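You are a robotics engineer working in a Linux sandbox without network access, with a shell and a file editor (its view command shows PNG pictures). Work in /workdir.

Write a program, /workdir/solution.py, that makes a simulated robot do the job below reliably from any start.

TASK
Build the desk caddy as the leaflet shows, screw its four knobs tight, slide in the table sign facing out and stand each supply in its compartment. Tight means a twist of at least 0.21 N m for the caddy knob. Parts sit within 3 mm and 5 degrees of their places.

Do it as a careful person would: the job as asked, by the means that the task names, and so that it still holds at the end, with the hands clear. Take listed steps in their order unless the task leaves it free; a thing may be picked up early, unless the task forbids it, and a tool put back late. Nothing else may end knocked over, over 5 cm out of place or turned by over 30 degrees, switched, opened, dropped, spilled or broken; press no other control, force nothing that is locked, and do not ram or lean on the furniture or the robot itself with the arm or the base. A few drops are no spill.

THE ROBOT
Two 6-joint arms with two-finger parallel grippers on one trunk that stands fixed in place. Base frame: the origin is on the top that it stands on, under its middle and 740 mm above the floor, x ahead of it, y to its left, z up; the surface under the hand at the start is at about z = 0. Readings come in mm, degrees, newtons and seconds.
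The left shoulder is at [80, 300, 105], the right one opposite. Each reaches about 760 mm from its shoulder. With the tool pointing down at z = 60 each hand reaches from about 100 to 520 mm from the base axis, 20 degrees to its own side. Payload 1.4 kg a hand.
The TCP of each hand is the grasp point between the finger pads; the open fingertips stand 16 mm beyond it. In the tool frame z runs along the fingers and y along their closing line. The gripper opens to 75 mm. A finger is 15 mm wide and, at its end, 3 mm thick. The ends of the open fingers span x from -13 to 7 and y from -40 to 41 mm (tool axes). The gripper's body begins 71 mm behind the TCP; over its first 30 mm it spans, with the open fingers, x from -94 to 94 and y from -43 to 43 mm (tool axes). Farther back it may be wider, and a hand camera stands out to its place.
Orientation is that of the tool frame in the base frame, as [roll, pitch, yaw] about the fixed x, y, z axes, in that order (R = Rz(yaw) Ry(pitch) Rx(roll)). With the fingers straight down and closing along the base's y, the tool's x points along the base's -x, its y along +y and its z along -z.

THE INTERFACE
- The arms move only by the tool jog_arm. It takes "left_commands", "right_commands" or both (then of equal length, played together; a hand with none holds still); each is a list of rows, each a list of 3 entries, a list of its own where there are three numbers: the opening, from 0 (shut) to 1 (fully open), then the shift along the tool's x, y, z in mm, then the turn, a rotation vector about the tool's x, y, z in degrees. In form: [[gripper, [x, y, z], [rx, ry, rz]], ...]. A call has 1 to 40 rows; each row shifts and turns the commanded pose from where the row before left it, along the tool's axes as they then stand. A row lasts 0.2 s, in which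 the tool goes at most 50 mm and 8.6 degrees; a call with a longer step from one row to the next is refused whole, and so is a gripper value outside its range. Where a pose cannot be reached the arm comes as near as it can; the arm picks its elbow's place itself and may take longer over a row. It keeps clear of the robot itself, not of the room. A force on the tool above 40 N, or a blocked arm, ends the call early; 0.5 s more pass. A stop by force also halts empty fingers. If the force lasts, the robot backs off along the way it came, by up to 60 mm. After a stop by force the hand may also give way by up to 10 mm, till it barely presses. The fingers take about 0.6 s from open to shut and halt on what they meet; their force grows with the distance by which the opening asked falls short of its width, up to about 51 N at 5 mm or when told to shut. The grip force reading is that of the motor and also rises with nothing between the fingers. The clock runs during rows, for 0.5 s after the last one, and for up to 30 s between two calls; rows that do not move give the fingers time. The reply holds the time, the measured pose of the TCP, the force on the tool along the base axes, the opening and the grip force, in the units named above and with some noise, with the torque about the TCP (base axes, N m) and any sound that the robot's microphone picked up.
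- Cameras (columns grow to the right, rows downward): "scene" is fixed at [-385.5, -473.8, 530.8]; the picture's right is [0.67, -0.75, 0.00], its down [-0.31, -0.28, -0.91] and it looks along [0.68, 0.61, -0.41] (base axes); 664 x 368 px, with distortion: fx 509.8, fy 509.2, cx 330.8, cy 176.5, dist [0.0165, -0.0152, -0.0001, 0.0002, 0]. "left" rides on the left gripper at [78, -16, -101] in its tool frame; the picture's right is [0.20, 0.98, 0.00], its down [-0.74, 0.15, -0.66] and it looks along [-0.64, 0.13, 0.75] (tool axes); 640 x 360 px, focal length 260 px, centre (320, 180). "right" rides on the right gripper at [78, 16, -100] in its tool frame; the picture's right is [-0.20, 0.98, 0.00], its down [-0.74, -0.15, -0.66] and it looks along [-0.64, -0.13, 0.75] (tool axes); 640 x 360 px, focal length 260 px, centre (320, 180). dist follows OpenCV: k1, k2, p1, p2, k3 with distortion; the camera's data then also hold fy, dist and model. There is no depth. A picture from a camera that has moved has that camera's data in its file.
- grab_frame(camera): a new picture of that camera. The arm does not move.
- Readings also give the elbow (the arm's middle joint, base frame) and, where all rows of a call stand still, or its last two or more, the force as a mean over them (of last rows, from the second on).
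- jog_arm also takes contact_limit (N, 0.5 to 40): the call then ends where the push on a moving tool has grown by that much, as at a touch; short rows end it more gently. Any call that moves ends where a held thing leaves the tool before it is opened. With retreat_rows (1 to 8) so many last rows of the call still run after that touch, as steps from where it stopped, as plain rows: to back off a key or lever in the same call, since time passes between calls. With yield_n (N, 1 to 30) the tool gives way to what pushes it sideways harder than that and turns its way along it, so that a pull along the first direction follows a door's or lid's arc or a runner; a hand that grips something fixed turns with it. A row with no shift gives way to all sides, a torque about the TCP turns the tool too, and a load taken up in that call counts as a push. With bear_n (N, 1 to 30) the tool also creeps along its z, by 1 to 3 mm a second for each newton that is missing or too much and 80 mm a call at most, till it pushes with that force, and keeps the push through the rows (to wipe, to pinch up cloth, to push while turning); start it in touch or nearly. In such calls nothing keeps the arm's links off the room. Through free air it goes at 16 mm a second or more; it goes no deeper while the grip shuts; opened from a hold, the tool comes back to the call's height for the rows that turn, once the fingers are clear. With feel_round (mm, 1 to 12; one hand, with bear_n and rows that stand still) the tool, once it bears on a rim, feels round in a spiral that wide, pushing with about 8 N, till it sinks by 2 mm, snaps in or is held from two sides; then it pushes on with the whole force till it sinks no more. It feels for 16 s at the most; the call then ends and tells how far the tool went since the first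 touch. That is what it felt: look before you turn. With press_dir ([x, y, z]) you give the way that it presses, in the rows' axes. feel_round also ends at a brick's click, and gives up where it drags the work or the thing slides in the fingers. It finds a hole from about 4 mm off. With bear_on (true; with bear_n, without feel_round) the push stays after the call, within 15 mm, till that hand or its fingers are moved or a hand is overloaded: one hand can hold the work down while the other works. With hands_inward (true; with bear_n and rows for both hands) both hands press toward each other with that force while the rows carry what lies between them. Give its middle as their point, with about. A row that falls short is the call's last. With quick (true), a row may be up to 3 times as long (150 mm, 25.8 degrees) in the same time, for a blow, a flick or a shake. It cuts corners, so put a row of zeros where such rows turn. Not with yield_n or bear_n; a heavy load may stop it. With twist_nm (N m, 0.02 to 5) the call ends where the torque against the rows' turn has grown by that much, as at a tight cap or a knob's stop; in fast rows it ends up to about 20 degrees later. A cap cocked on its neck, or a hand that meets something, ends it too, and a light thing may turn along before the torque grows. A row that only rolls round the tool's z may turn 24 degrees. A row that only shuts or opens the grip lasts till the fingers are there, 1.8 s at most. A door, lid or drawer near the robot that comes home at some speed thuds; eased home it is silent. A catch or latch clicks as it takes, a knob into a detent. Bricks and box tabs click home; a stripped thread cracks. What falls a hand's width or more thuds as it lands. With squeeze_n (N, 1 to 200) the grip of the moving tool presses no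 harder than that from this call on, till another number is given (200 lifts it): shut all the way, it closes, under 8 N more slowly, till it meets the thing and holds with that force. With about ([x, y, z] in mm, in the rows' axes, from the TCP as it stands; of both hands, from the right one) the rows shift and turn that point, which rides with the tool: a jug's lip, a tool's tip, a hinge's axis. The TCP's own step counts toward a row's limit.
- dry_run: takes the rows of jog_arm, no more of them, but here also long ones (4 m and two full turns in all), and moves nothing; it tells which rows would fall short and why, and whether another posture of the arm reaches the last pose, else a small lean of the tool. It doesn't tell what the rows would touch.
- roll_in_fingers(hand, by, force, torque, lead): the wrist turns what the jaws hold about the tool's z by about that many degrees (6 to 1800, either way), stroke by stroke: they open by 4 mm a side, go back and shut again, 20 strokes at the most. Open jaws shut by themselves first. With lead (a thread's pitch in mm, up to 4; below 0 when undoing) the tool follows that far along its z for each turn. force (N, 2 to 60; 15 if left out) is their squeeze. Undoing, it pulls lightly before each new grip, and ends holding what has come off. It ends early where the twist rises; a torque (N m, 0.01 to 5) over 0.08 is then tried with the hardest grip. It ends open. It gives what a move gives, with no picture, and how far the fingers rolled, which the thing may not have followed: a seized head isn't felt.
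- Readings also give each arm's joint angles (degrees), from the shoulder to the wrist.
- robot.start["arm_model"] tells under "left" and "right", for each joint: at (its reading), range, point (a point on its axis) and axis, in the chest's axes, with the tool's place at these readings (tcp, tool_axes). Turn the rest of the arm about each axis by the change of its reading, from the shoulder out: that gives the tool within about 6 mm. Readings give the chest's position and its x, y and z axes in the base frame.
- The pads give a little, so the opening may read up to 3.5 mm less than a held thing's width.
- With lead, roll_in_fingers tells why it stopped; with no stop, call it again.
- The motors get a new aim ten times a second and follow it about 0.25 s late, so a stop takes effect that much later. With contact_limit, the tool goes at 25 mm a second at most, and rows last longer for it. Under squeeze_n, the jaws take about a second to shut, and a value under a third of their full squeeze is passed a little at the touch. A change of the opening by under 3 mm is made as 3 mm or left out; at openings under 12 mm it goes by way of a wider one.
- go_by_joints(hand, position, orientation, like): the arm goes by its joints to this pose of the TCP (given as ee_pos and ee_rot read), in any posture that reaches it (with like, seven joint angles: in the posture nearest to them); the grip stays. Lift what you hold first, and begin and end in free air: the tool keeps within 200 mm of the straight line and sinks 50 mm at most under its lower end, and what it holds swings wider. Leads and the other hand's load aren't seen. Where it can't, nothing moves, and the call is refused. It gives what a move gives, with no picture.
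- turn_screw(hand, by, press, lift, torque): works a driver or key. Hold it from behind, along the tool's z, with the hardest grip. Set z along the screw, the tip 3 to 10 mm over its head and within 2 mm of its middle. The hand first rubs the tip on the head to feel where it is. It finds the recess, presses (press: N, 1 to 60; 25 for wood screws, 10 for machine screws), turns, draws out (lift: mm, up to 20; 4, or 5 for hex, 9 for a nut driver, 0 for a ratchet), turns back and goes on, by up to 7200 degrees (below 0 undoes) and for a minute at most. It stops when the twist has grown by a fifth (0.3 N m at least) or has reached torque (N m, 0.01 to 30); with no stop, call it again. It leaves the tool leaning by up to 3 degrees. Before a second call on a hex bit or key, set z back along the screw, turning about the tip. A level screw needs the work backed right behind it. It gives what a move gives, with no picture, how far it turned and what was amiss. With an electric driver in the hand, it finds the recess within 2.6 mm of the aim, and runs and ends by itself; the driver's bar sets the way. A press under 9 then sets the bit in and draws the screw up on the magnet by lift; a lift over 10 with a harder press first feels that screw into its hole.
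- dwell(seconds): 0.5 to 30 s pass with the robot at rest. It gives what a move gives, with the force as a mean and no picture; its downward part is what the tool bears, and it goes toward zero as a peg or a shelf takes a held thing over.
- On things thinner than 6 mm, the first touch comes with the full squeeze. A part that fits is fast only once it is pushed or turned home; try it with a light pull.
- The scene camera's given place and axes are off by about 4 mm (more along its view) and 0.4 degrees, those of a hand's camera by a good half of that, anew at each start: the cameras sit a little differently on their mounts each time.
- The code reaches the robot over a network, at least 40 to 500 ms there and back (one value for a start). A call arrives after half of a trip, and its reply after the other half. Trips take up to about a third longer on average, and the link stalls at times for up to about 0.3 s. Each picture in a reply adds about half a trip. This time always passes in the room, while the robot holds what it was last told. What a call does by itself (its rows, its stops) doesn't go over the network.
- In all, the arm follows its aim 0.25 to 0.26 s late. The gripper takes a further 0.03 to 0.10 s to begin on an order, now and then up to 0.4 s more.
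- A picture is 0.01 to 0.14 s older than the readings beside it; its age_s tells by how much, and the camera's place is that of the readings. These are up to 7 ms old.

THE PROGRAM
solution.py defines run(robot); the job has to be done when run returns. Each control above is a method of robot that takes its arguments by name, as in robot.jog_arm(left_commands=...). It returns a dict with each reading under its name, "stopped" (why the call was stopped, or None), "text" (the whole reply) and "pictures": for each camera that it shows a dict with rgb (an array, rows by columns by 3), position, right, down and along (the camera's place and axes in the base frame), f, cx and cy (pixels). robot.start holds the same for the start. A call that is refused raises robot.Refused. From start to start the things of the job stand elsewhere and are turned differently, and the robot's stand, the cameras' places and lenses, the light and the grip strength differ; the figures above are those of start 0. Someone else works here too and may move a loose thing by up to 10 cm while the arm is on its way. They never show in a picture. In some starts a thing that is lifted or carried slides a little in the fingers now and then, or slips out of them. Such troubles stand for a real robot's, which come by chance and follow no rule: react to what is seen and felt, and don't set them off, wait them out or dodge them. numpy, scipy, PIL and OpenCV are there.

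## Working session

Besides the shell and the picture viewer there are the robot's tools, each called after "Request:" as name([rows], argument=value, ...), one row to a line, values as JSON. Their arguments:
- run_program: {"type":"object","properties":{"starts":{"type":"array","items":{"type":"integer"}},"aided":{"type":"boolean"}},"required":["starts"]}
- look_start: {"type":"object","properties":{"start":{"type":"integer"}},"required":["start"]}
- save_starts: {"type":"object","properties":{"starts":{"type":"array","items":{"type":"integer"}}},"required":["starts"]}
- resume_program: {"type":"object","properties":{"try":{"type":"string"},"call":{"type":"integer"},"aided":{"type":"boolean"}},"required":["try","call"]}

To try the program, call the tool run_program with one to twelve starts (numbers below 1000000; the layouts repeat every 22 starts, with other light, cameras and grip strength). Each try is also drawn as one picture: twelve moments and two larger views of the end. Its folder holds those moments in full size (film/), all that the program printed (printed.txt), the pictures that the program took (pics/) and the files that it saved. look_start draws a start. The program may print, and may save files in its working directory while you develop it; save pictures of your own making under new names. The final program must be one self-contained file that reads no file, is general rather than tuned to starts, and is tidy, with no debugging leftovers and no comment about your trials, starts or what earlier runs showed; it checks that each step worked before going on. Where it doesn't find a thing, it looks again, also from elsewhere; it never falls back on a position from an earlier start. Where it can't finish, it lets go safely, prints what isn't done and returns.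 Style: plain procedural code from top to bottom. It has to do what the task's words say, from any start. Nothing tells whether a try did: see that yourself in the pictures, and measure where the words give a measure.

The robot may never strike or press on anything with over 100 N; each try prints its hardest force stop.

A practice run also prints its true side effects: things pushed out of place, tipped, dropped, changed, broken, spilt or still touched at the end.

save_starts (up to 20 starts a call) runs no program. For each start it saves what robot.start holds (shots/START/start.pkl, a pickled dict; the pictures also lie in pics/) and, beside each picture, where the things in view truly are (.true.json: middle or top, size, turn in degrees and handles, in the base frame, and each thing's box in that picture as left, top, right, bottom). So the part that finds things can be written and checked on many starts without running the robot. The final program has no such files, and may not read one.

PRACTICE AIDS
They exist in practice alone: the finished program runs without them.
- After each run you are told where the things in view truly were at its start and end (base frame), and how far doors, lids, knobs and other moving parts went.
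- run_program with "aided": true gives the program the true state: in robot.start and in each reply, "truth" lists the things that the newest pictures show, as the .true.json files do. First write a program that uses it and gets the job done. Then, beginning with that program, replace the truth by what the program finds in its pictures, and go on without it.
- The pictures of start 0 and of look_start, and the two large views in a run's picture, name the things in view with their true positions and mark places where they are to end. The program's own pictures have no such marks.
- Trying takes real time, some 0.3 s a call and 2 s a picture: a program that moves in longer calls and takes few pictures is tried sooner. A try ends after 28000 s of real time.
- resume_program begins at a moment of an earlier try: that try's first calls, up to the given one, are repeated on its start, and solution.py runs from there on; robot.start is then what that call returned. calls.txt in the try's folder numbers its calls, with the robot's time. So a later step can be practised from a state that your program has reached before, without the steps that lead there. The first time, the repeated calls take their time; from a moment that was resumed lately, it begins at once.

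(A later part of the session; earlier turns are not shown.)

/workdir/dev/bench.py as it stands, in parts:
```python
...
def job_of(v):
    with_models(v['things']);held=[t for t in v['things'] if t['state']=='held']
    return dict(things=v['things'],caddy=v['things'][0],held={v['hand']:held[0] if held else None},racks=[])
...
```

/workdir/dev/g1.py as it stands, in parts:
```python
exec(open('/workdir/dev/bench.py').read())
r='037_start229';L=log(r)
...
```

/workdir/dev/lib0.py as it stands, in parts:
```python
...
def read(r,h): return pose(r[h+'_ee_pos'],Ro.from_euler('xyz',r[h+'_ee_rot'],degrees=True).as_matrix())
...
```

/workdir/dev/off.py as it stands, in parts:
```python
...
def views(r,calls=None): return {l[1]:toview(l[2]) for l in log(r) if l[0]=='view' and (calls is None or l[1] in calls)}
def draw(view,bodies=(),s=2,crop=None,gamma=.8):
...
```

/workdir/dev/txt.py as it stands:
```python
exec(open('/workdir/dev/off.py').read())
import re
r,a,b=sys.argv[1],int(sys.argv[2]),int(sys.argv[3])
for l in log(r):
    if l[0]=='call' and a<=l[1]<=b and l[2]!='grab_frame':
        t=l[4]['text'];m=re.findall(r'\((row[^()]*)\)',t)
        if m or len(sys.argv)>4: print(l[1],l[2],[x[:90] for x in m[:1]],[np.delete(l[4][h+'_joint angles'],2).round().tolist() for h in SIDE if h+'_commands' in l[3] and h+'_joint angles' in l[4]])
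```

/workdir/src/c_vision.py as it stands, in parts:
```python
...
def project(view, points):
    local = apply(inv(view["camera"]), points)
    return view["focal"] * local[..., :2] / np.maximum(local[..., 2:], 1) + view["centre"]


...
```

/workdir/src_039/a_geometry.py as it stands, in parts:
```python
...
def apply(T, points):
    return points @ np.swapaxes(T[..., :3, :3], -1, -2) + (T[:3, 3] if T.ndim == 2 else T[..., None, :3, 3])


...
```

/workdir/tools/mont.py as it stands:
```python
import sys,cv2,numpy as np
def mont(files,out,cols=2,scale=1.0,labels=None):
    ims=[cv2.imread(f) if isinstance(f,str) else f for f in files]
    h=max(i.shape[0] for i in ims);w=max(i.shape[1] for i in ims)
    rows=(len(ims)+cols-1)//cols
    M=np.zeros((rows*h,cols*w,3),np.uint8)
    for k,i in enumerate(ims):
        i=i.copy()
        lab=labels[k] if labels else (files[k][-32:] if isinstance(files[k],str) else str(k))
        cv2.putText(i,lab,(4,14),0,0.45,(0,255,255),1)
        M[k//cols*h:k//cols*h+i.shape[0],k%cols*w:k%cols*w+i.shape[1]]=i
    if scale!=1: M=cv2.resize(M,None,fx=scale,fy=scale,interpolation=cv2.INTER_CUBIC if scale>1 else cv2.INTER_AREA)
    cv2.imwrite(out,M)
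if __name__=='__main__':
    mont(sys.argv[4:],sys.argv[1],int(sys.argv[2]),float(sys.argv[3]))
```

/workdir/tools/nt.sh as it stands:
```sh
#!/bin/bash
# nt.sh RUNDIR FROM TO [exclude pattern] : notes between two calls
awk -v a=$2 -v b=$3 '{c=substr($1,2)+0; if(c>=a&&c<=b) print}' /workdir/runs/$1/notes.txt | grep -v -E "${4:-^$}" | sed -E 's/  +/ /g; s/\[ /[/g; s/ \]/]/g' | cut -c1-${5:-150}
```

View /workdir/v/v2.png

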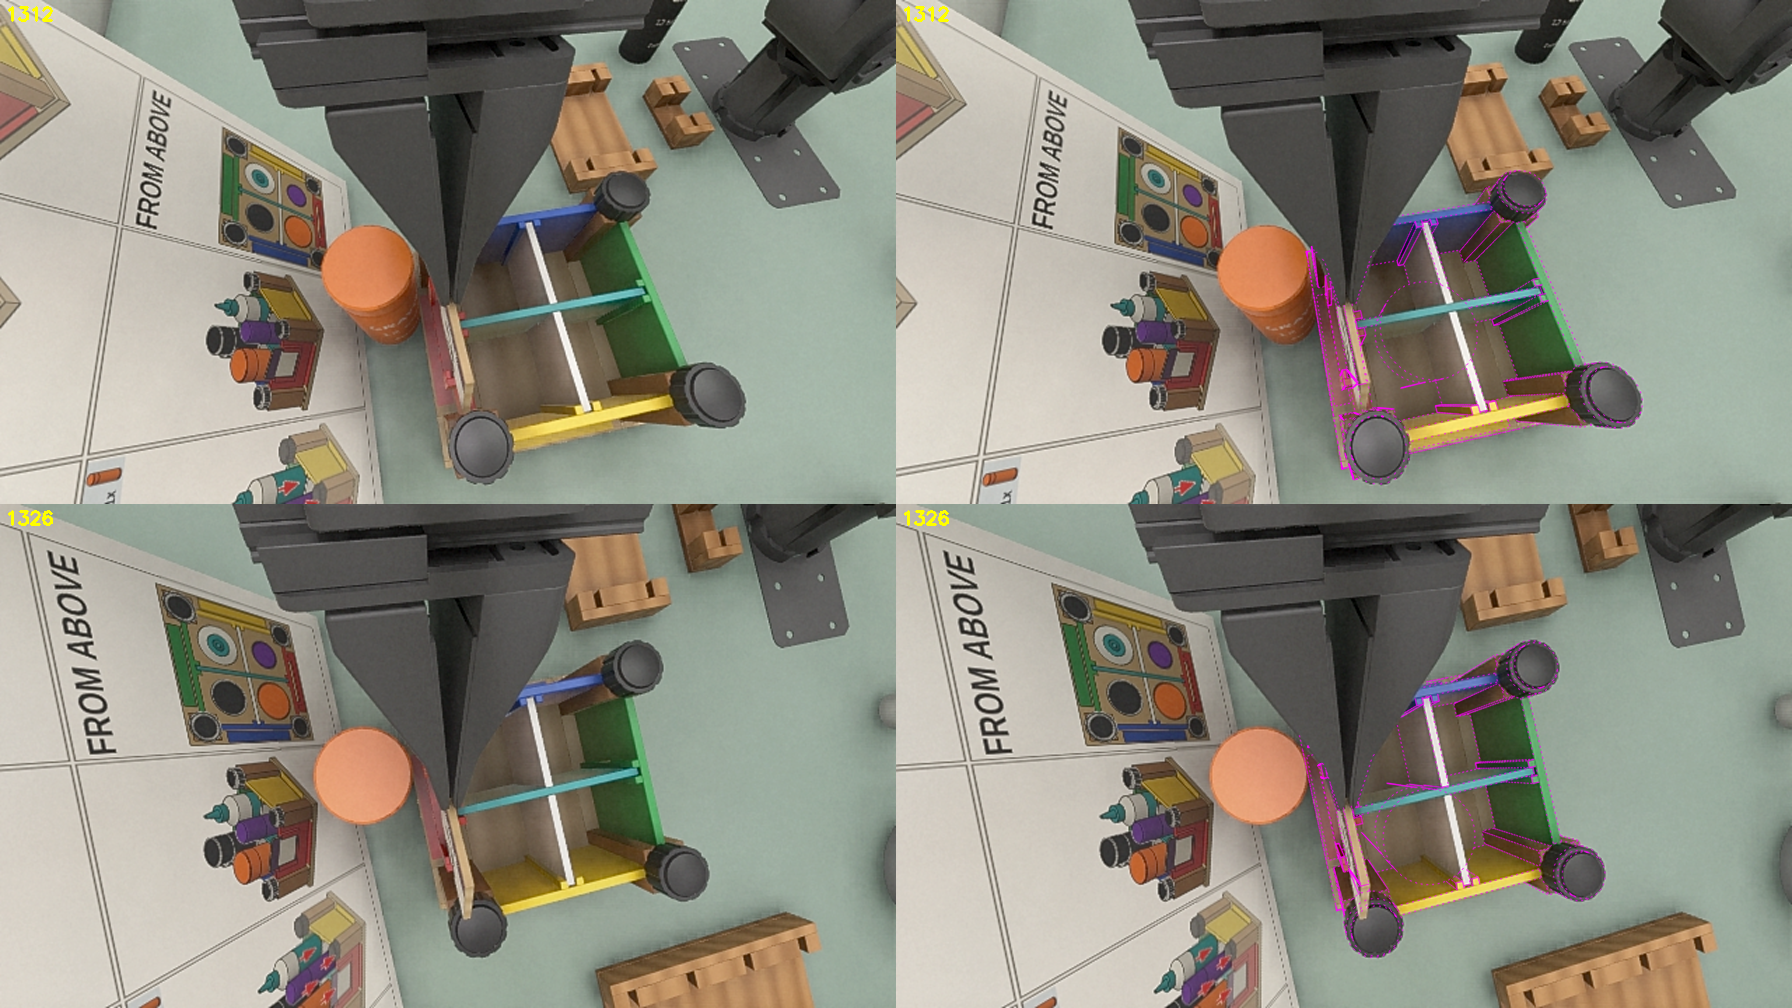

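```bash
cd /workdir && cat dev/bench.py | head -60; grep -n "def locate_in_hand" -A42 src/e_looking.py; grep -n "def flat_grip" -A14 src/*.py; bash tools/nt.sh 040_start284 1303 1326 "lag|corner|jiggle|lower|settle" 170 | head -40
```

```text
exec(open('/workdir/dev/off.py').read())
import time,collections,os
note=lambda *a:None
def with_models(things):
    for t in things[1:]: t.update({a:b for a,b in [k for k in KINDS if k['name']==t['name']][0].items() if a!='signs'})
    b=[(t['model'],t['seat']) for t in things if is_in(t)]
    things[0]['model']=joined([(BASE,np.eye(4))]+b) if b else BASE
def job_of(v):
    with_models(v['things']);held=[t for t in v['things'] if t['state']=='held']
    return dict(things=v['things'],caddy=v['things'][0],held={v['hand']:held[0] if held else None},racks=[])
if __name__=='__main__' and sys.argv[0].endswith('bench.py'):
  S=collections.defaultdict(list);t0=time.time()
  for r in sys.argv[2:]:
    n=collections.Counter()
    for l in log(r):
        if l[0]!='view' or 'pose' not in l[2]['things'][1]: continue
        d=l[2];held=[t for t in d['things'] if t['state']=='held'];near=[t for t in d['things'] if t['state']=='loose' and np.linalg.norm((t['pose']-d['tool'])[:2,3])<(130 if t['name']=='caddy' else 30) and d['tool'][2,3]<200]
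        todo=[t for t in held+near if (n.update([(t['name'],t['state'])]) or True) and n[t['name'],t['state']]%(1 if t['name']=='knob' else 12 if t['name']=='caddy' else 4)==0]
        if not todo: continue
        v=toview(d);job=job_of(v)
        for t in todo:
            if t['state']=='held':
                got=[];note=lambda *a:got.append(a);locate_in_hand(job,v,t);S[t['name']+' held'].append((max(got[0][2:4]),r,l[1]))
            else:
                got=[];note=lambda *a:got.append(a);locate(job,v,t,12);S[t['name']].append((got[-1][2],r,l[1]))
  pickle.dump(S,open(sys.argv[1],'wb'))
  for k,s in sorted(S.items()):
    x=np.array([a[0] for a in s]);print(k.ljust(20),len(x),'mean',x.mean().round(2),'low',[(round(float(a),2),r[4:],c) for a,r,c in sorted(s)[:3]])
  print(time.time()-t0)
298:def locate_in_hand(job, view, thing):
299-    """Fits the held thing to this view, also as if it had slid; tells whether it is in the fingers.
300-
301-    Between flat pads it can only shift in their plane and turn about their closing line.
302-    The grip is the median of the last fits that agree.
303-    """
304-    tool, around, fits = view["tool"], scene(job, view, thing)[1:], []
305-    slides = tool @ SLIDES @ thing["flat grip"]
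306-    slid = slides[outline_scores(view, [thing] + around, slides, 2).argmax()]
307-    for start, expected, rough in ((thing["pose"], tool @ thing["flat grip"], ROUGH_TO_FINE[2:3]), (slid, slid, ROUGH_TO_FINE[1:3])):
308-        bodies = [dict(thing, pose=start)] + around
309-        fit(view, bodies, own_axes(thing["grip"], IN_FINGERS) * own_axes(thing["grip"], [1, 0.3, 1, 0.2, 1, 0.2]), expected, rough)
310-        share = fit(view, bodies, own_axes(thing["grip"], IN_FINGERS), expected, ROUGH_TO_FINE[3:])
311-        colours = colour_match(view, bodies, share)
312-        fits.append((share * colours * (share > 0.4 and colours > 0.3), inv(tool) @ bodies[0]["pose"]))
313-    match, grip = fits[int(fits[1][0] > 1.2 * fits[0][0])]
314-    note("in hand", thing["name"], fits[0][0], fits[1][0], offset(thing["grip"], grip), offset(thing["flat grip"], grip))
315-    if not match:
316-        return False
317-    if np.abs(offset(thing["grip"], grip)).max() > 2:
318-        thing["flat grip"], thing["fits"] = flat_grip(inv(thing["flat grip"]), inv(grip)), []
319-    thing["fits"] = thing["fits"][-4:] + [offset(thing["flat grip"], grip)]
320-    thing["grip"] = nudge(thing["flat grip"], np.median(thing["fits"], 0))
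321-    thing["pose"] = tool @ thing["grip"]
322-    return True
323-
324-
325-def flat_grip(grasp, found):
326-    """A thing's pose in the tool frame, by the grasp nearest to the found one that has the pads flat as in the given one."""
327-    return inv(nudge(grasp, offset(grasp, found) * [1, 0, 1, 0, 1, 0]))
src/e_looking.py:325:def flat_grip(grasp, found):
src/e_looking.py-326-    """A thing's pose in the tool frame, by the grasp nearest to the found one that has the pads flat as in the given one."""
src/e_looking.py-327-    return inv(nudge(grasp, offset(grasp, found) * [1, 0, 1, 0, 1, 0]))
[1303 2061s] width 4.5 5.84
[1306 2064s] in hand table sign 0.6 0.52 [-0.11 1.17 0.12 1.4 0.78 2.24] [-0.11 1.17 0.12 1.4 0.78 2.24]
[1309 2071s] locate caddy 0.81 0.64 [0.72 -0.79 -0.73 -0.32 0.01 -0.36]
[1309 2071s] in hand table sign 0.34 0.27 [0.98 -0.53 0. -0.62 -1.16 -2.85] [0.97 0.67 -0.01 0.79 -1.1 -0.6]
[1309 2071s] CHECKPOINT over the seat table sign
[1312 2075s] locate caddy 0.79 0.64 [0. -0.27 -0.68 -0.08 0.06 0.07]
[1312 2075s] in hand table sign 0.33 0.31 [1.52 -0.03 0.03 -0.1 -0.53 1.24] [1.54 0.62 0.03 0.68 -0.55 0.61]
[1312 2075s] line up miss [0.23 -0.06 -0.01 0.04 -0.13 0.41]
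[1322 2095s] locate caddy 0.82 0.69 [-0.03 -0.17 0.01 0.17 -0.05 0.13]
[1322 2095s] in hand table sign 0.43 0.42 [-2. 0.32 0.08 0.44 1.45 2.18] [-1.22 0.96 0.1 1.17 1.16 2.19]
[1322 2095s] line up miss [-2.33 -0.19 0.27 0.25 1.97 2.37]
[1324 2098s] locate caddy 0.79 0.68 [0.37 -0.04 -0.37 0.04 -0.04 -0.04]
[1324 2098s] in hand table sign 0.4 0.34 [-1.38 -0.07 -0.03 -0.13 0.52 -0.38] [-1.41 0.84 -0.03 1.01 0.55 1.83]
[1324 2098s] line up miss [-1.62 0.27 0.05 -0.19 0.38 0.04]
[1326 2100s] locate caddy 0.79 0.68 [0.06 0.17 -0.17 -0.04 0.01 -0.08]
[1326 2100s] in hand table sign 0.4 0.41 [0.72 -0.31 0.1 -0.3 -0.15 0.21] [0.01 0.62 0.08 0.79 0.14 2.23]
[1326 2100s] line up miss [0.31 -0.41 0.92 -0.09 -0.07 0.01]
```

```bash
cd /workdir && cat > dev/r4.py <<'EOF'
exec(open('/workdir/dev/bench.py').read())
# r4.py RUN calls x0,y0,x1,y1 scale: zoomed pictures with the held thing drawn as believed
r=sys.argv[1];V=views(r,[int(c) for c in sys.argv[2].split(',')]);ims=[];s=int(sys.argv[4]);x0,y0,x1,y1=[int(a)*s for a in sys.argv[3].split(',')]
for c,v in V.items():
    job=job_of(v);t=job['held'][v['hand']]
    t['pose']=v['tool']@t['grip']
    a=draw(v,[],s=s)[y0:y1,x0:x1].copy();b=a.copy()
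    lo,hi=t['model']['bounds'];C=np.array([(x,y,z) for x in (lo[0],hi[0]) for y in (lo[1],hi[1]) for z in (lo[2],hi[2])])
    for i in range(8):
        for j in range(i):
            if bin(i^j).count('1')==1:
                p=((project(v,apply(t['pose'],C[[i,j]]))+.5)*s-[x0,y0]).astype(int);cv2.line(b,tuple(map(int,p[0])),tuple(map(int,p[1])),(0,255,255),1,cv2.LINE_AA)
    cv2.putText(a,f'{c}',(5,20),0,.6,(0,255,255),2);ims+= [a,b]
cv2.imwrite('/workdir/v/v2.png',np.hstack(ims))
EOF
SRC=src_039 python3 dev/r4.py 040_start284 1309,1312,1326 290,170,365,330 4
```

```text
(no output)
```

View /workdir/v/v2.png

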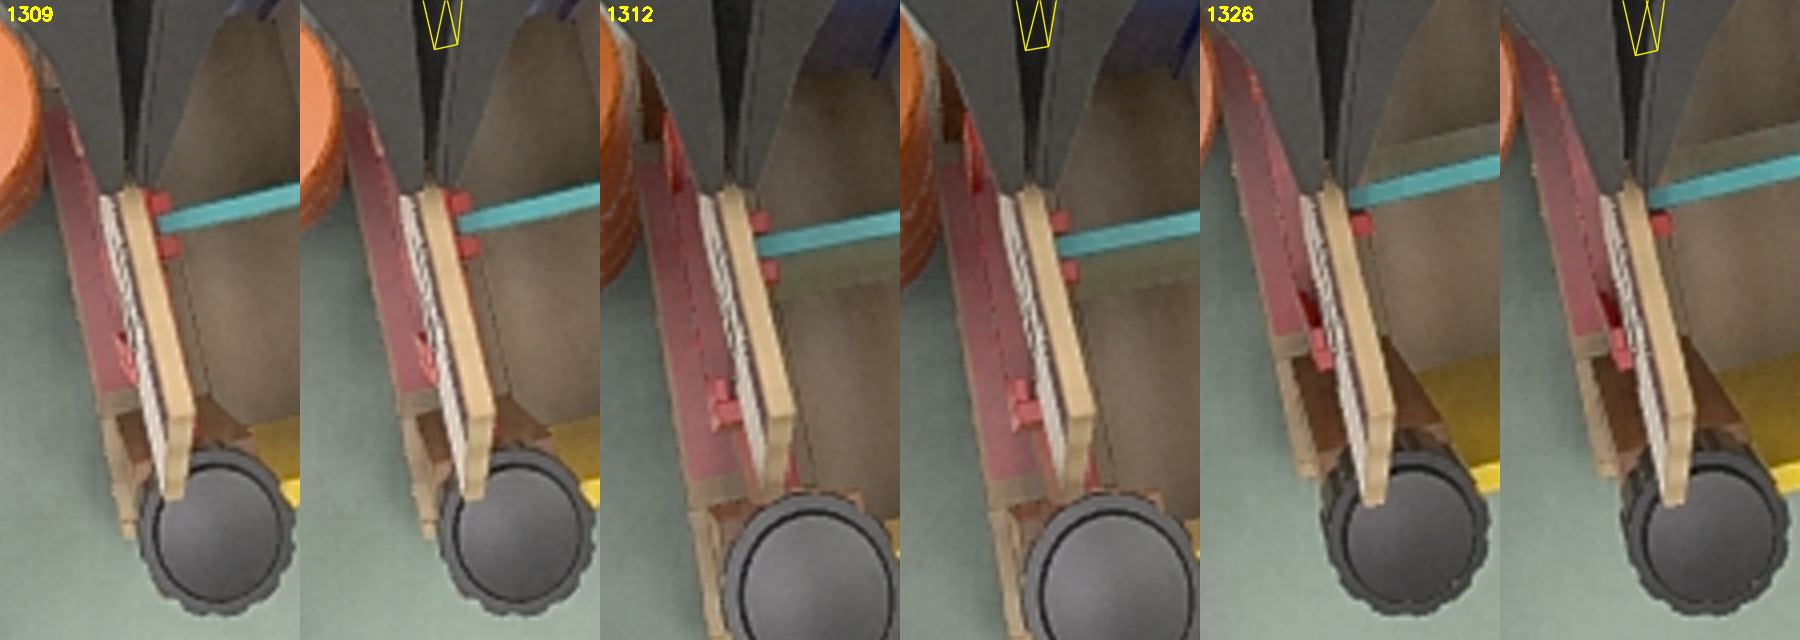

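```bash
cd /workdir && grep -n "def draw" -A12 dev/off.py | cut -c1-200; sed -i 's/p=((project(v,apply(t\[.pose.\],C\[\[i,j\]\]))+.5)\*s-\[x0,y0\])/p=(([640,360]-(project(v,apply(t["pose"],C[[i,j]]))+.5))*s-[x0,y0])/' dev/r4.py; SRC=src_039 python3 dev/r4.py 040_start284 1309,1312,1326 290,170,365,330 4
```

```text
15:def draw(view,bodies=(),s=2,crop=None,gamma=.8):
16-    im=cv2.resize(np.clip(255*(view['rgb']/255)**gamma,0,255).astype(np.uint8)[...,::-1],None,fx=s,fy=s,interpolation=cv2.INTER_CUBIC)
17-    for n,b in enumerate(bodies):
18-        E=visible_edges(view,[b]+[c for c in bodies if c is not b]) if len(b['model']['points']) else None
19-        for p,N in zip((project(view,apply(b['pose'],E['points']))+.5)*s-.5,E['normals']):
20-            t=np.array([N[1],-N[0]])*s*.4;cv2.line(im,tuple(np.round((p-t)*8).astype(int)),tuple(np.round((p+t)*8).astype(int)),(255,0,255),1,cv2.LINE_AA,3)
21-    im=im[::-1,::-1].copy()
22-    if crop: x,y,a,b=crop;im=im[max(0,int((y-b)*s)):int((y+b)*s),max(0,int((x-a)*s)):int((x+a)*s)].copy()
23-    return im
24-def classes(view):
25-    pal=np.array([[120,160,120],[120,190,230],[30,70,140],[0,0,255],[0,255,255],[0,255,0],[255,0,0],[200,200,0],[255,255,255],[0,140,255],[255,0,160],[60,60,60],[0,0,0]],float)
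26-    M=view['like'].astype(float);return (pal[M.argmax(0)]*M.max(0)[...,None]).astype(np.uint8)[::-1,::-1].copy()
27-class Fake:
```

View /workdir/v/v2.png

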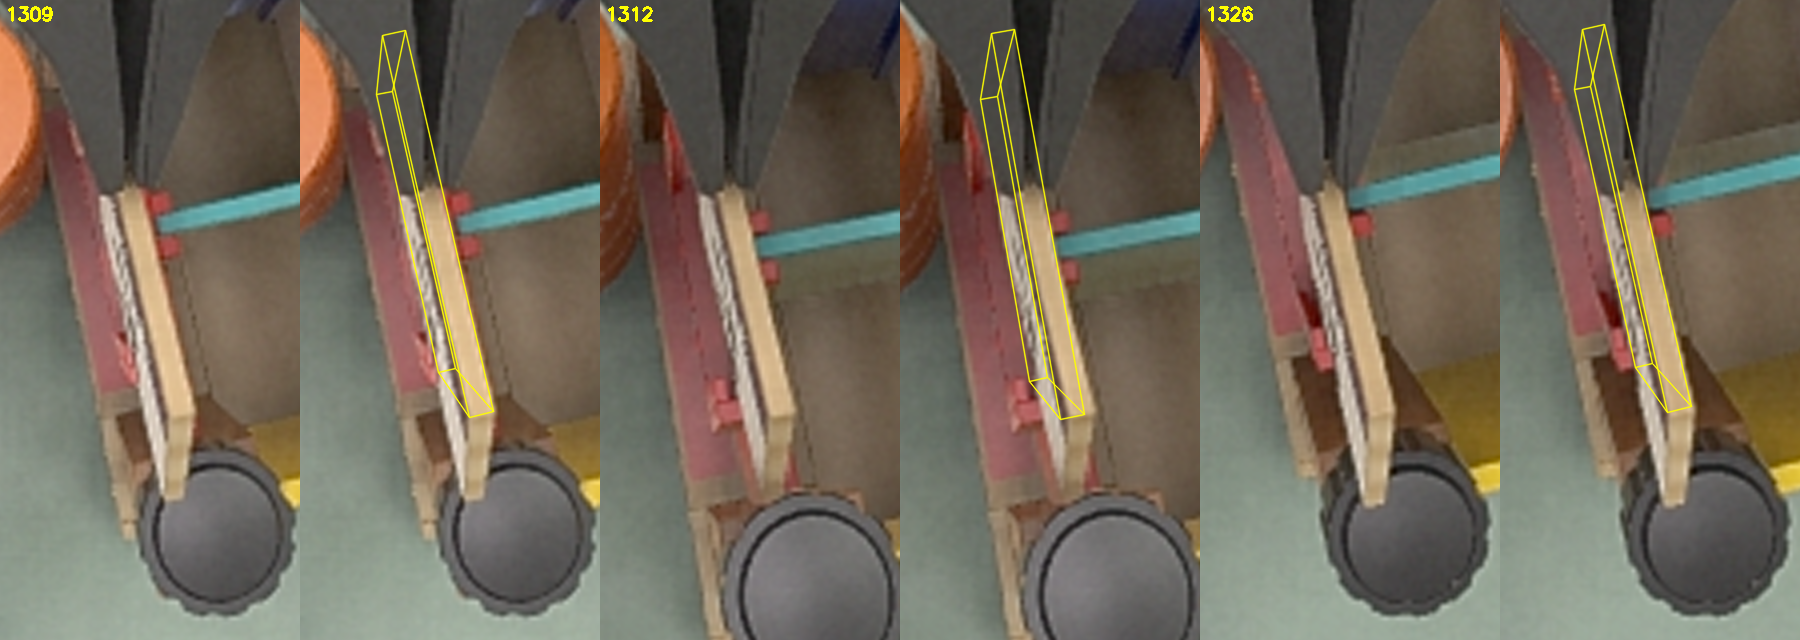

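```bash
cd /workdir && sed -n 1,327p src/e_looking.py
```

```text
# ---------------------------------------------------------------- looking with the hand cameras

VIEW_SLOPES = np.array([1.23, 0.69], np.float32)
ON_TABLE = [30, 30, 2.5, 0.7, 0.7, 20]
IN_FINGERS = [1.5, 1, 0.7, 0.5, 1.0, 0.5]
SLIDES = np.array([pose([x, 0, z], spin(Y, turn)) for x in range(-8, 9, 2) for z in range(-8, 17, 2) for turn in range(-18, 19, 3)])


def look(job, hand):
    picture, width = job["robot"].grab_frame(camera=hand)["pictures"][hand], job["reading"][hand + "_gripper_width"]
    view = dict(rgb=picture["rgb"], like=colour_maps(picture["rgb"], job["tint"][hand]), focal=picture["f"],
                centre=np.array([picture["cx"], picture["cy"]]) - 0.5, hand=hand, joints=motor_joints(job, hand),
                fingers=finger_model(width), free=open_view(job, hand, width))
    place_camera(job, view)
    if job["held"][hand]:
        job["held"][hand]["pose"] = view["tool"] @ job["held"][hand]["grip"]
    return view


def place_camera(job, view):
    view["tool"] = true_pose(job, view["hand"], view["joints"])
    view["camera"] = view["tool"] @ job["mount"][view["hand"]]


def scene(job, view, thing):
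    """The thing, followed by all that may hide it in this view or lie behind it."""
    around = standing_things(job) + [t for t in [job["held"][view["hand"]]] if t]
    near = [t for t in around if t is not thing and np.linalg.norm((t["pose"] - thing["pose"])[:2, 3]) < 170]
    return [thing, dict(model=view["fingers"], pose=view["tool"])] + near


def measure_tint(job, views):
    """Learns how the table looks to a camera: it fills most of the ground near the robot."""
    places = table_places(20).reshape(-1, 3)
    places = places[(places[:, X] < NEAREST_LEAFLET) & (np.abs(places[:, Y]) < NEAREST_WALL)]
    found = np.hstack([log_colours(v["rgb"])[:, *nearest_pixels(v, places[sight_of(v["camera"], v["free"], places) > 0.1])]
                       for v in views])
    tint = job["tint"][views[0]["hand"]] = np.median(found[:, found[2] > np.median(found[2]) - 0.4], 1)
    for view in views:
        view["like"] = colour_maps(view["rgb"], tint)


def measure_mount(job, views):
    """Finds where the camera really sits on its hand from the outline of the open fingers."""
    hand, found = views[0]["hand"], []
    for view in views:
        place_camera(job, view)
        fingers = dict(model=view["fingers"], pose=view["tool"])
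        share = fit(view, [fingers], [2.5, 2.5, 2.5, 0.25, 0.25, 0.25], stages=[(match_by_colour, 16)] + ROUGH_TO_FINE)
        found.append((share, inv(fingers["pose"]) @ view["camera"]))
    job["mount"][hand] = max(found, key=lambda f: f[0])[1]


def open_view(job, hand, width):
    """A coarse picture of where the hand does not block its camera's view."""
    grid = np.stack(np.meshgrid(np.linspace(-1, 1, 80) * VIEW_SLOPES[0], np.linspace(-1, 1, 45) * VIEW_SLOPES[1], [1.0]), -1)
    mount, held = job["mount"][hand], job["held"][hand]
    bodies = [dict(model=finger_model(width), pose=np.eye(4))] + ([dict(held, pose=held["grip"])] if held else [])
    free = cast(bodies, mount[:3, 3], grid.reshape(-1, 3) @ mount[:3, :3].T)[1] < 0
    return cv2.erode(free.reshape(45, 80).astype(np.uint8), np.ones((3, 3)), borderValue=0)


def sight_of(cameras, free, points):
    """How well a camera at each of these poses sees each point: 0 if hidden, 1 if near and from above."""
    local = apply(inv(cameras), points).astype(np.float32)
    slopes = local[..., :2] / np.maximum(local[..., 2:], 1) / VIEW_SLOPES
    columns, rows = np.moveaxis(((np.clip(slopes, -1, 1) + 1) * [39.5, 22]).round().astype(int), -1, 0)
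    distance = np.linalg.norm(local, axis=-1)
    return free[rows, columns] * np.minimum(1, (300 / distance) ** 2) * ramp(cameras[..., 2, 3:] / distance, 0.15, 0.6)


def viewpoints(job, hand, points, count=1500):
    """Free postures that see some of these points, and how well each sees each of them."""
    q = job["random"].uniform([-140, -65, 15, 10, 50, -110], [140, 75, 150, 82, 130, 110], (30000, 6))
    tools = true_pose(job, hand, q)
    useful = (tools[:, 2, 2] < -0.55) & (tools[:, 2, 3] > job["floor"] + 25) & (tools[:, 2, 3] < 340)
    q, cameras = q[useful], tools[useful] @ job["mount"][hand]
    width = job["reading"][hand + "_gripper_width"]
    free = open_view(job, hand, width)
    promise = sight_of(cameras, free, points[::1 + len(points) // 40]).mean(1)
    chosen = np.argsort(-promise * job["random"].uniform(0.2, 1, len(q)))[:count]
    gaps, heights = clearance(job, hand, q[chosen], width, job["held"][hand])
    chosen = chosen[(promise[chosen] > 0) & (gaps > 30) & (heights > job["floor"] + 10)]
    return q[chosen], sight_of(cameras[chosen], free, points)


def effort(job, hand, postures):
    return np.abs(postures - job["aim"][hand]).sum(-1)


def look_over(job, hand, points, count, earlier=()):
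    """Takes pictures that together show these points best, beyond what the earlier ones show."""
    postures, sight = viewpoints(job, hand, points, 4000)
    known = sum((sight_of(v["camera"], v["free"], points) for v in earlier), np.zeros(len(points)))
    wanted, views = np.ones(len(postures)), []
    for _ in range(4 * count * (len(postures) > 0)):
        gain = wanted * (np.log(known + sight + 0.1) - np.log(known + 0.1)).sum(1)
        best = np.argmax(gain / (600 + effort(job, hand, postures)))
        wanted *= ramp(np.abs(postures - postures[best]).sum(1), 0, 90)
        if travel_if_free(job, hand, postures[best]):
            views.append(look(job, hand))
            known = known + sight[best]
        if len(views) == count:
            break
    return views


# ---------------------------------------------------------------- calibration

USUAL_ERRORS = np.array([0.7, 1, 1, 3, 3, 3, 15, 15, 15, 0.5, 0.5, 1.3, 1.3])
SIGHTING_NOISE = np.array([0.6, 0.6, 0.6, 0.2, 0.2, 0.2])


def solve_errors(job, sightings):
    """The errors of both arms, whose stands tilt alike, and the base's place, that explain all sightings of the base.

    In the posture that they start in, the fingertips are within some millimetres of their readings.
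    """
    base, start = job["caddy"], {hand: read_pose(job["robot"].start, hand) for hand in SIDE}

    def with_errors(x):
        return dict(error=dict(left=arm_error(np.r_[x[:11], x[22:24]]), right=arm_error(x[11:24])))

    def misfit(x):
        errors = with_errors(x)
        found = np.array([true_pose(errors, hand, q) @ seen for hand, q, seen, _ in sightings])
        noise = np.array([s[3] for s in sightings])[:, None] * SIGHTING_NOISE
        drift = np.array([(true_pose(errors, hand, joints_for(hand, T)) - T)[:3, 3] for hand, T in start.items()])
        return np.r_[(offset(upright(x[24], x[25], 0, x[26]), found) / noise).ravel(), drift.ravel() / 3,
                     x[:24] / np.r_[USUAL_ERRORS[:11], USUAL_ERRORS]]

    x = np.r_[np.zeros(24), base["pose"][:2, 3], yaw_of(base["pose"])]
    for loss in ("soft_l1", "cauchy"):
        x = least_squares(misfit, x, loss=loss, f_scale=2.5).x
    job.update(with_errors(x))
    base["pose"] = upright(x[24], x[25], 0, x[26])
    note("errors", x[:24], np.square(misfit(x)).sum())


def most_telling(job, hand, postures, done):
    """The posture whose picture adds most to what is known about the arm's errors."""
    def slopes(q):
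        def base_seen(x):
            return inv(true_pose(dict(error={hand: arm_error(x)}), hand, q)) @ job["caddy"]["pose"]
        return np.stack([offset(base_seen(0 * e), base_seen(e)) for e in np.diag(USUAL_ERRORS)], -1) / np.c_[1.5 * SIGHTING_NOISE]

    known = np.eye(len(USUAL_ERRORS)) + sum(s.T @ s for s in map(slopes, done))
    new = slopes(postures)
    gain = np.linalg.slogdet(known + np.swapaxes(new, 1, 2) @ new)[1]
    return postures[np.argmax(gain - 0.004 * effort(job, hand, postures))]


def sight_base(job, view, sightings, span):
    """Fits the base freely to this view and, if it is there, learns from it."""
    seen = dict(job["caddy"])
    bodies = [seen, dict(model=view["fingers"], pose=view["tool"])]
    for reach, step, turns, blur in ((span, 6, range(-12, 13, 4), 5), (9, 3, (-3, 0, 3), 3)):
        poses = shifted(seen["pose"], reach, step, turns)
        seen["pose"] = poses[outline_scores(view, bodies, poses, blur).argmax()]
    share = fit(view, bodies, [30, 30, 20, 5, 5, 10], stages=[(match_by_colour, 14)] * 2 + ROUGH_TO_FINE)
    note("sight base", view["hand"], share, colour_share(view, bodies), offset(job["caddy"]["pose"], seen["pose"]))
    if share < 0.5 or colour_share(view, bodies) < 0.5:
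        return False
    away = np.linalg.norm((view["camera"] - seen["pose"])[:3, 3])
    sightings.append((view["hand"], view["joints"], inv(view["tool"]) @ seen["pose"], max(1, (away / 280) ** 2)))
    solve_errors(job, sightings)
    return True


def calibrate(job, hand, sightings, views):
    """Looks at the base from several postures to learn how the real hand differs from its readings."""
    done, outline = [], np.array([(x, y, 10) for x in (-75, 0, 75) for y in (-75, 0, 75)])
    for attempt in range(14):
        if attempt in (0, 2):
            postures, sight = viewpoints(job, hand, apply(job["caddy"]["pose"], outline), 3000)
            whole = sight.min(1)
            postures = postures[whole > max(0.12, 0.5 * whole.max(initial=0))][:250]
        if len(done) == 8 or len(postures) == 0:
            break
        q = most_telling(job, hand, postures, done)
        postures = postures[(postures != q).any(1)]
        if travel_if_free(job, hand, q):
            views.append(look(job, hand))
            if sight_base(job, views[-1], sightings, 72 if len(done) < 3 else 24):
                done.append(views[-1]["joints"])
    return len(done) >= 4


# ---------------------------------------------------------------- finding one thing again

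def groove_signs(view, bodies):
    """For each quarter turn of a post, evidence that its grooves are on those sides, from its top and its faces."""
    eye, solid = view["camera"][:3, 3], dict(model=SOLID_POST, pose=bodies[0]["pose"])
    signs = np.zeros(4)
    for k, side in enumerate(solid["pose"] @ pose(R=spin(Z, 90.0 * np.arange(4)))):
        spots = [(8.5, 66)] * 2
        if apply(inv(side), eye)[X] - 12 > 0.6 * abs(apply(inv(side), eye)[Y]):
            spots += [(12, z) for z in (25, 35, 45, 55)]
        points = apply(side, np.array([(x, y, z) for x, z in spots for y in (0, -7.5, 7.5)]))
        pixels = project(view, points)
        seen = (inside(view, pixels) & (cast([solid] + bodies[1:], eye, points - eye)[0] > 0.99)).reshape(-1, 3).all(1)
        colours = np.log(sample(view["rgb"], pixels[None])[0] + 6).reshape(-1, 3, 3)
        contrast = np.linalg.norm(colours[:, :1] - colours[:, 1:], axis=2).min(1)
        signs[k] = (np.minimum(contrast, 0.5) - 0.17)[seen].sum()
    return signs + np.roll(signs, -1)


def face_signs(view, fits, around):
    """Evidence for each of two ways round of a plate: how well each fits, and the patches where they would look different."""
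    matches = np.array([seen["match"] for seen in fits])
    best = fits[matches.argmax()]
    ways = [dict(best, pose=best["pose"] @ upright(0, 0, 0, 180 * (seen is not best))) for seen in fits]
    outline = np.vstack([project(view, apply(way["pose"], way["model"]["points"])) for way in ways])
    (u0, v0), (u1, v1) = np.clip([outline.min(0), outline.max(0)], 0, np.array(view["rgb"].shape[1::-1]) - 1).astype(int)
    rows, columns = np.mgrid[v0:v1 + 1, u0:u1 + 1]
    directions, expected = rays(view, np.stack([columns, rows], -1).reshape(-1, 2)), []
    for way in ways:
        _, who, colour = cast([way] + around, view["camera"][:3, 3], directions)
        expected.append(np.where(who == 0, colour, OTHER).reshape(rows.shape))
    differ = ndimage.binary_opening(expected[0] != expected[1], np.ones((2, 2)))
    return 15 * matches + [(view["like"][mine, rows, columns] - 0.5)[differ & (mine != OTHER)].sum(dtype=float) / 30 for mine in expected]


def is_lying(thing):
    return thing["rest"][Z, Z] < 0.9


def has_heading(thing):
    return not is_round(thing) or is_lying(thing)


def shows_heading(view, thing):
    """Whether the view tells how the thing is turned; from a post's sides alone, that is mixed up with its distance."""
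    eye = apply(inv(thing["pose"]), view["camera"][:3, 3]) - thing["model"]["bounds"][1] * [0, 0, 1]
    return eye[Z] > 0.4 * np.hypot(eye[X], eye[Y]) if thing["model"] is POST and not is_lying(thing) else has_heading(thing)


def likely_starts(view, bodies, span):
    """Poses within span from which to fit the first body, the most promising first."""
    thing = bodies[0]
    start, turns = thing["pose"], range(-45, 45, 9) if thing["model"] is POST else range(-20, 21, 4)
    for reach, step, angles, blur in [(span, 8, range(-42, 43, 6), 6)] * (span > 40) + [(min(span, 28), 4, turns, 4)] * (span > 10):
        poses = shifted(start, reach, step, angles if shows_heading(view, thing) else [0])
        poses = poses[np.argsort(-outline_scores(view, [dict(thing, pose=start)] + bodies[1:], poses, blur))]
        start = poses[0]
    yield start
    if span > 10:
        yield thing["pose"]
        for _ in range(min(4, len(poses) // 30)):
            poses = poses[np.abs(offset(poses[0], poses)).max(1) > 7]
            yield poses[0]


def fit_on_table(view, thing, around, span, tries, turn=0):
    """A copy of the thing, turned about its own upright, at the pose within span that fits the view best."""
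    flip, fits = upright(0, 0, 0, turn), []
    thing = dict(thing, pose=thing["pose"] @ flip, rest=thing["rest"] @ flip)
    leeway = own_axes(thing["rest"], ON_TABLE) * [1, 1, 1, 1, 1, 1e-3 if is_round(thing) else 1 if shows_heading(view, thing) else 0.03]
    for start in likely_starts(view, [thing] + around, span):
        seen, poses = dict(thing, pose=start), shifted(start, 4, 1.5, (-3, 0, 3) if shows_heading(view, thing) else [0])
        seen["pose"] = poses[outline_scores(view, [seen] + around, poses, 2).argmax()]
        expected = raised(levelled(seen["pose"], seen["rest"]), np.clip((seen["pose"] - seen["rest"])[Z, 3], -5, 5))
        seen["share"] = fit(view, [seen] + around, leeway, expected, ROUGH_TO_FINE[1:])
        seen["match"] = seen["share"] * colour_match(view, [seen] + around, seen["share"])
        fits.append(seen)
        if seen["share"] > 0.75 and seen["match"] > 0.4 or len(fits) == tries:
            break
    return max(fits, key=lambda seen: seen["share"] + seen["match"])


def locate(job, view, thing, span=6, tries=1):
    """Fits a standing thing to this view within span of where it was; tells how well it matches, 0 if it is not there."""
    around = scene(job, view, thing)[1:] + [rack_of(thing)] * thing["rack"]
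    seen, count = fit_on_table(view, thing, around, span, tries), len(thing["signs"])
    if count > 1:
        if count == 2:
            signs = face_signs(view, [seen, fit_on_table(view, thing, around, span, tries, 180)], around)
        else:
            signs = groove_signs(view, [seen] + around)
        signs = np.maximum(signs - signs.max(), -3) * min(1.0, 200 / np.linalg.norm((view["camera"] - seen["pose"])[:3, 3])) ** 2
        note("signs", signs, thing["signs"])
        signs += thing["signs"] * (np.abs(offset(thing["pose"], seen["pose"])) < 25).all()
        if signs.argmax():
            seen = fit_on_table(view, seen, around, 12, tries, 360 / count * signs.argmax())
        seen["signs"] = np.roll(signs, -signs.argmax())
    note("locate", thing["name"], seen["share"], seen["match"] / max(seen["share"], 0.01), offset(thing["pose"], seen["pose"]))
    if seen["share"] < 0.4 or seen["match"] < 0.3 * seen["share"]:
        return 0
    thing.update(seen)
    return seen["match"]


def own_axes(T, leeway):
    """A leeway along and about the outer axes, put into those of the pose T."""
    return (np.reshape(leeway, (2, 3)) @ np.abs(T[:3, :3])).ravel()


def locate_in_hand(job, view, thing):
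    """Fits the held thing to this view, also as if it had slid; tells whether it is in the fingers.

    Between flat pads it can only shift in their plane and turn about their closing line.
    The grip is the median of the last fits that agree.
    """
    tool, around, fits = view["tool"], scene(job, view, thing)[1:], []
    slides = tool @ SLIDES @ thing["flat grip"]
    slid = slides[outline_scores(view, [thing] + around, slides, 2).argmax()]
    for start, expected, rough in ((thing["pose"], tool @ thing["flat grip"], ROUGH_TO_FINE[2:3]), (slid, slid, ROUGH_TO_FINE[1:3])):
        bodies = [dict(thing, pose=start)] + around
        fit(view, bodies, own_axes(thing["grip"], IN_FINGERS) * own_axes(thing["grip"], [1, 0.3, 1, 0.2, 1, 0.2]), expected, rough)
        share = fit(view, bodies, own_axes(thing["grip"], IN_FINGERS), expected, ROUGH_TO_FINE[3:])
        colours = colour_match(view, bodies, share)
        fits.append((share * colours * (share > 0.4 and colours > 0.3), inv(tool) @ bodies[0]["pose"]))
    match, grip = fits[int(fits[1][0] > 1.2 * fits[0][0])]
    note("in hand", thing["name"], fits[0][0], fits[1][0], offset(thing["grip"], grip), offset(thing["flat grip"], grip))
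    if not match:
        return False
    if np.abs(offset(thing["grip"], grip)).max() > 2:
        thing["flat grip"], thing["fits"] = flat_grip(inv(thing["flat grip"]), inv(grip)), []
    thing["fits"] = thing["fits"][-4:] + [offset(thing["flat grip"], grip)]
    thing["grip"] = nudge(thing["flat grip"], np.median(thing["fits"], 0))
    thing["pose"] = tool @ thing["grip"]
    return True


def flat_grip(grasp, found):
    """A thing's pose in the tool frame, by the grasp nearest to the found one that has the pads flat as in the given one."""
    return inv(nudge(grasp, offset(grasp, found) * [1, 0, 1, 0, 1, 0]))
```

```bash
cd /workdir && SRC=src_039 python3 dev/r4.py 040_start284 1306,1309,1387 270,160,370,330 3; python3 dev/txt.py 040_start284 1303 1309 all | cut -c1-420
```

```text
1303 jog_arm [] [[48.0, -5.0, 138.0, 79.0, 99.0, -45.0]]
1304 jog_arm [] [[47.0, -6.0, 137.0, 82.0, 99.0, -45.0]]
1305 jog_arm [] [[32.0, -19.0, 132.0, 85.0, 88.0, -60.0]]
1307 dry_run [] []
1308 jog_arm [] [[4.0, 7.0, 99.0, 67.0, 62.0, 98.0]]
```

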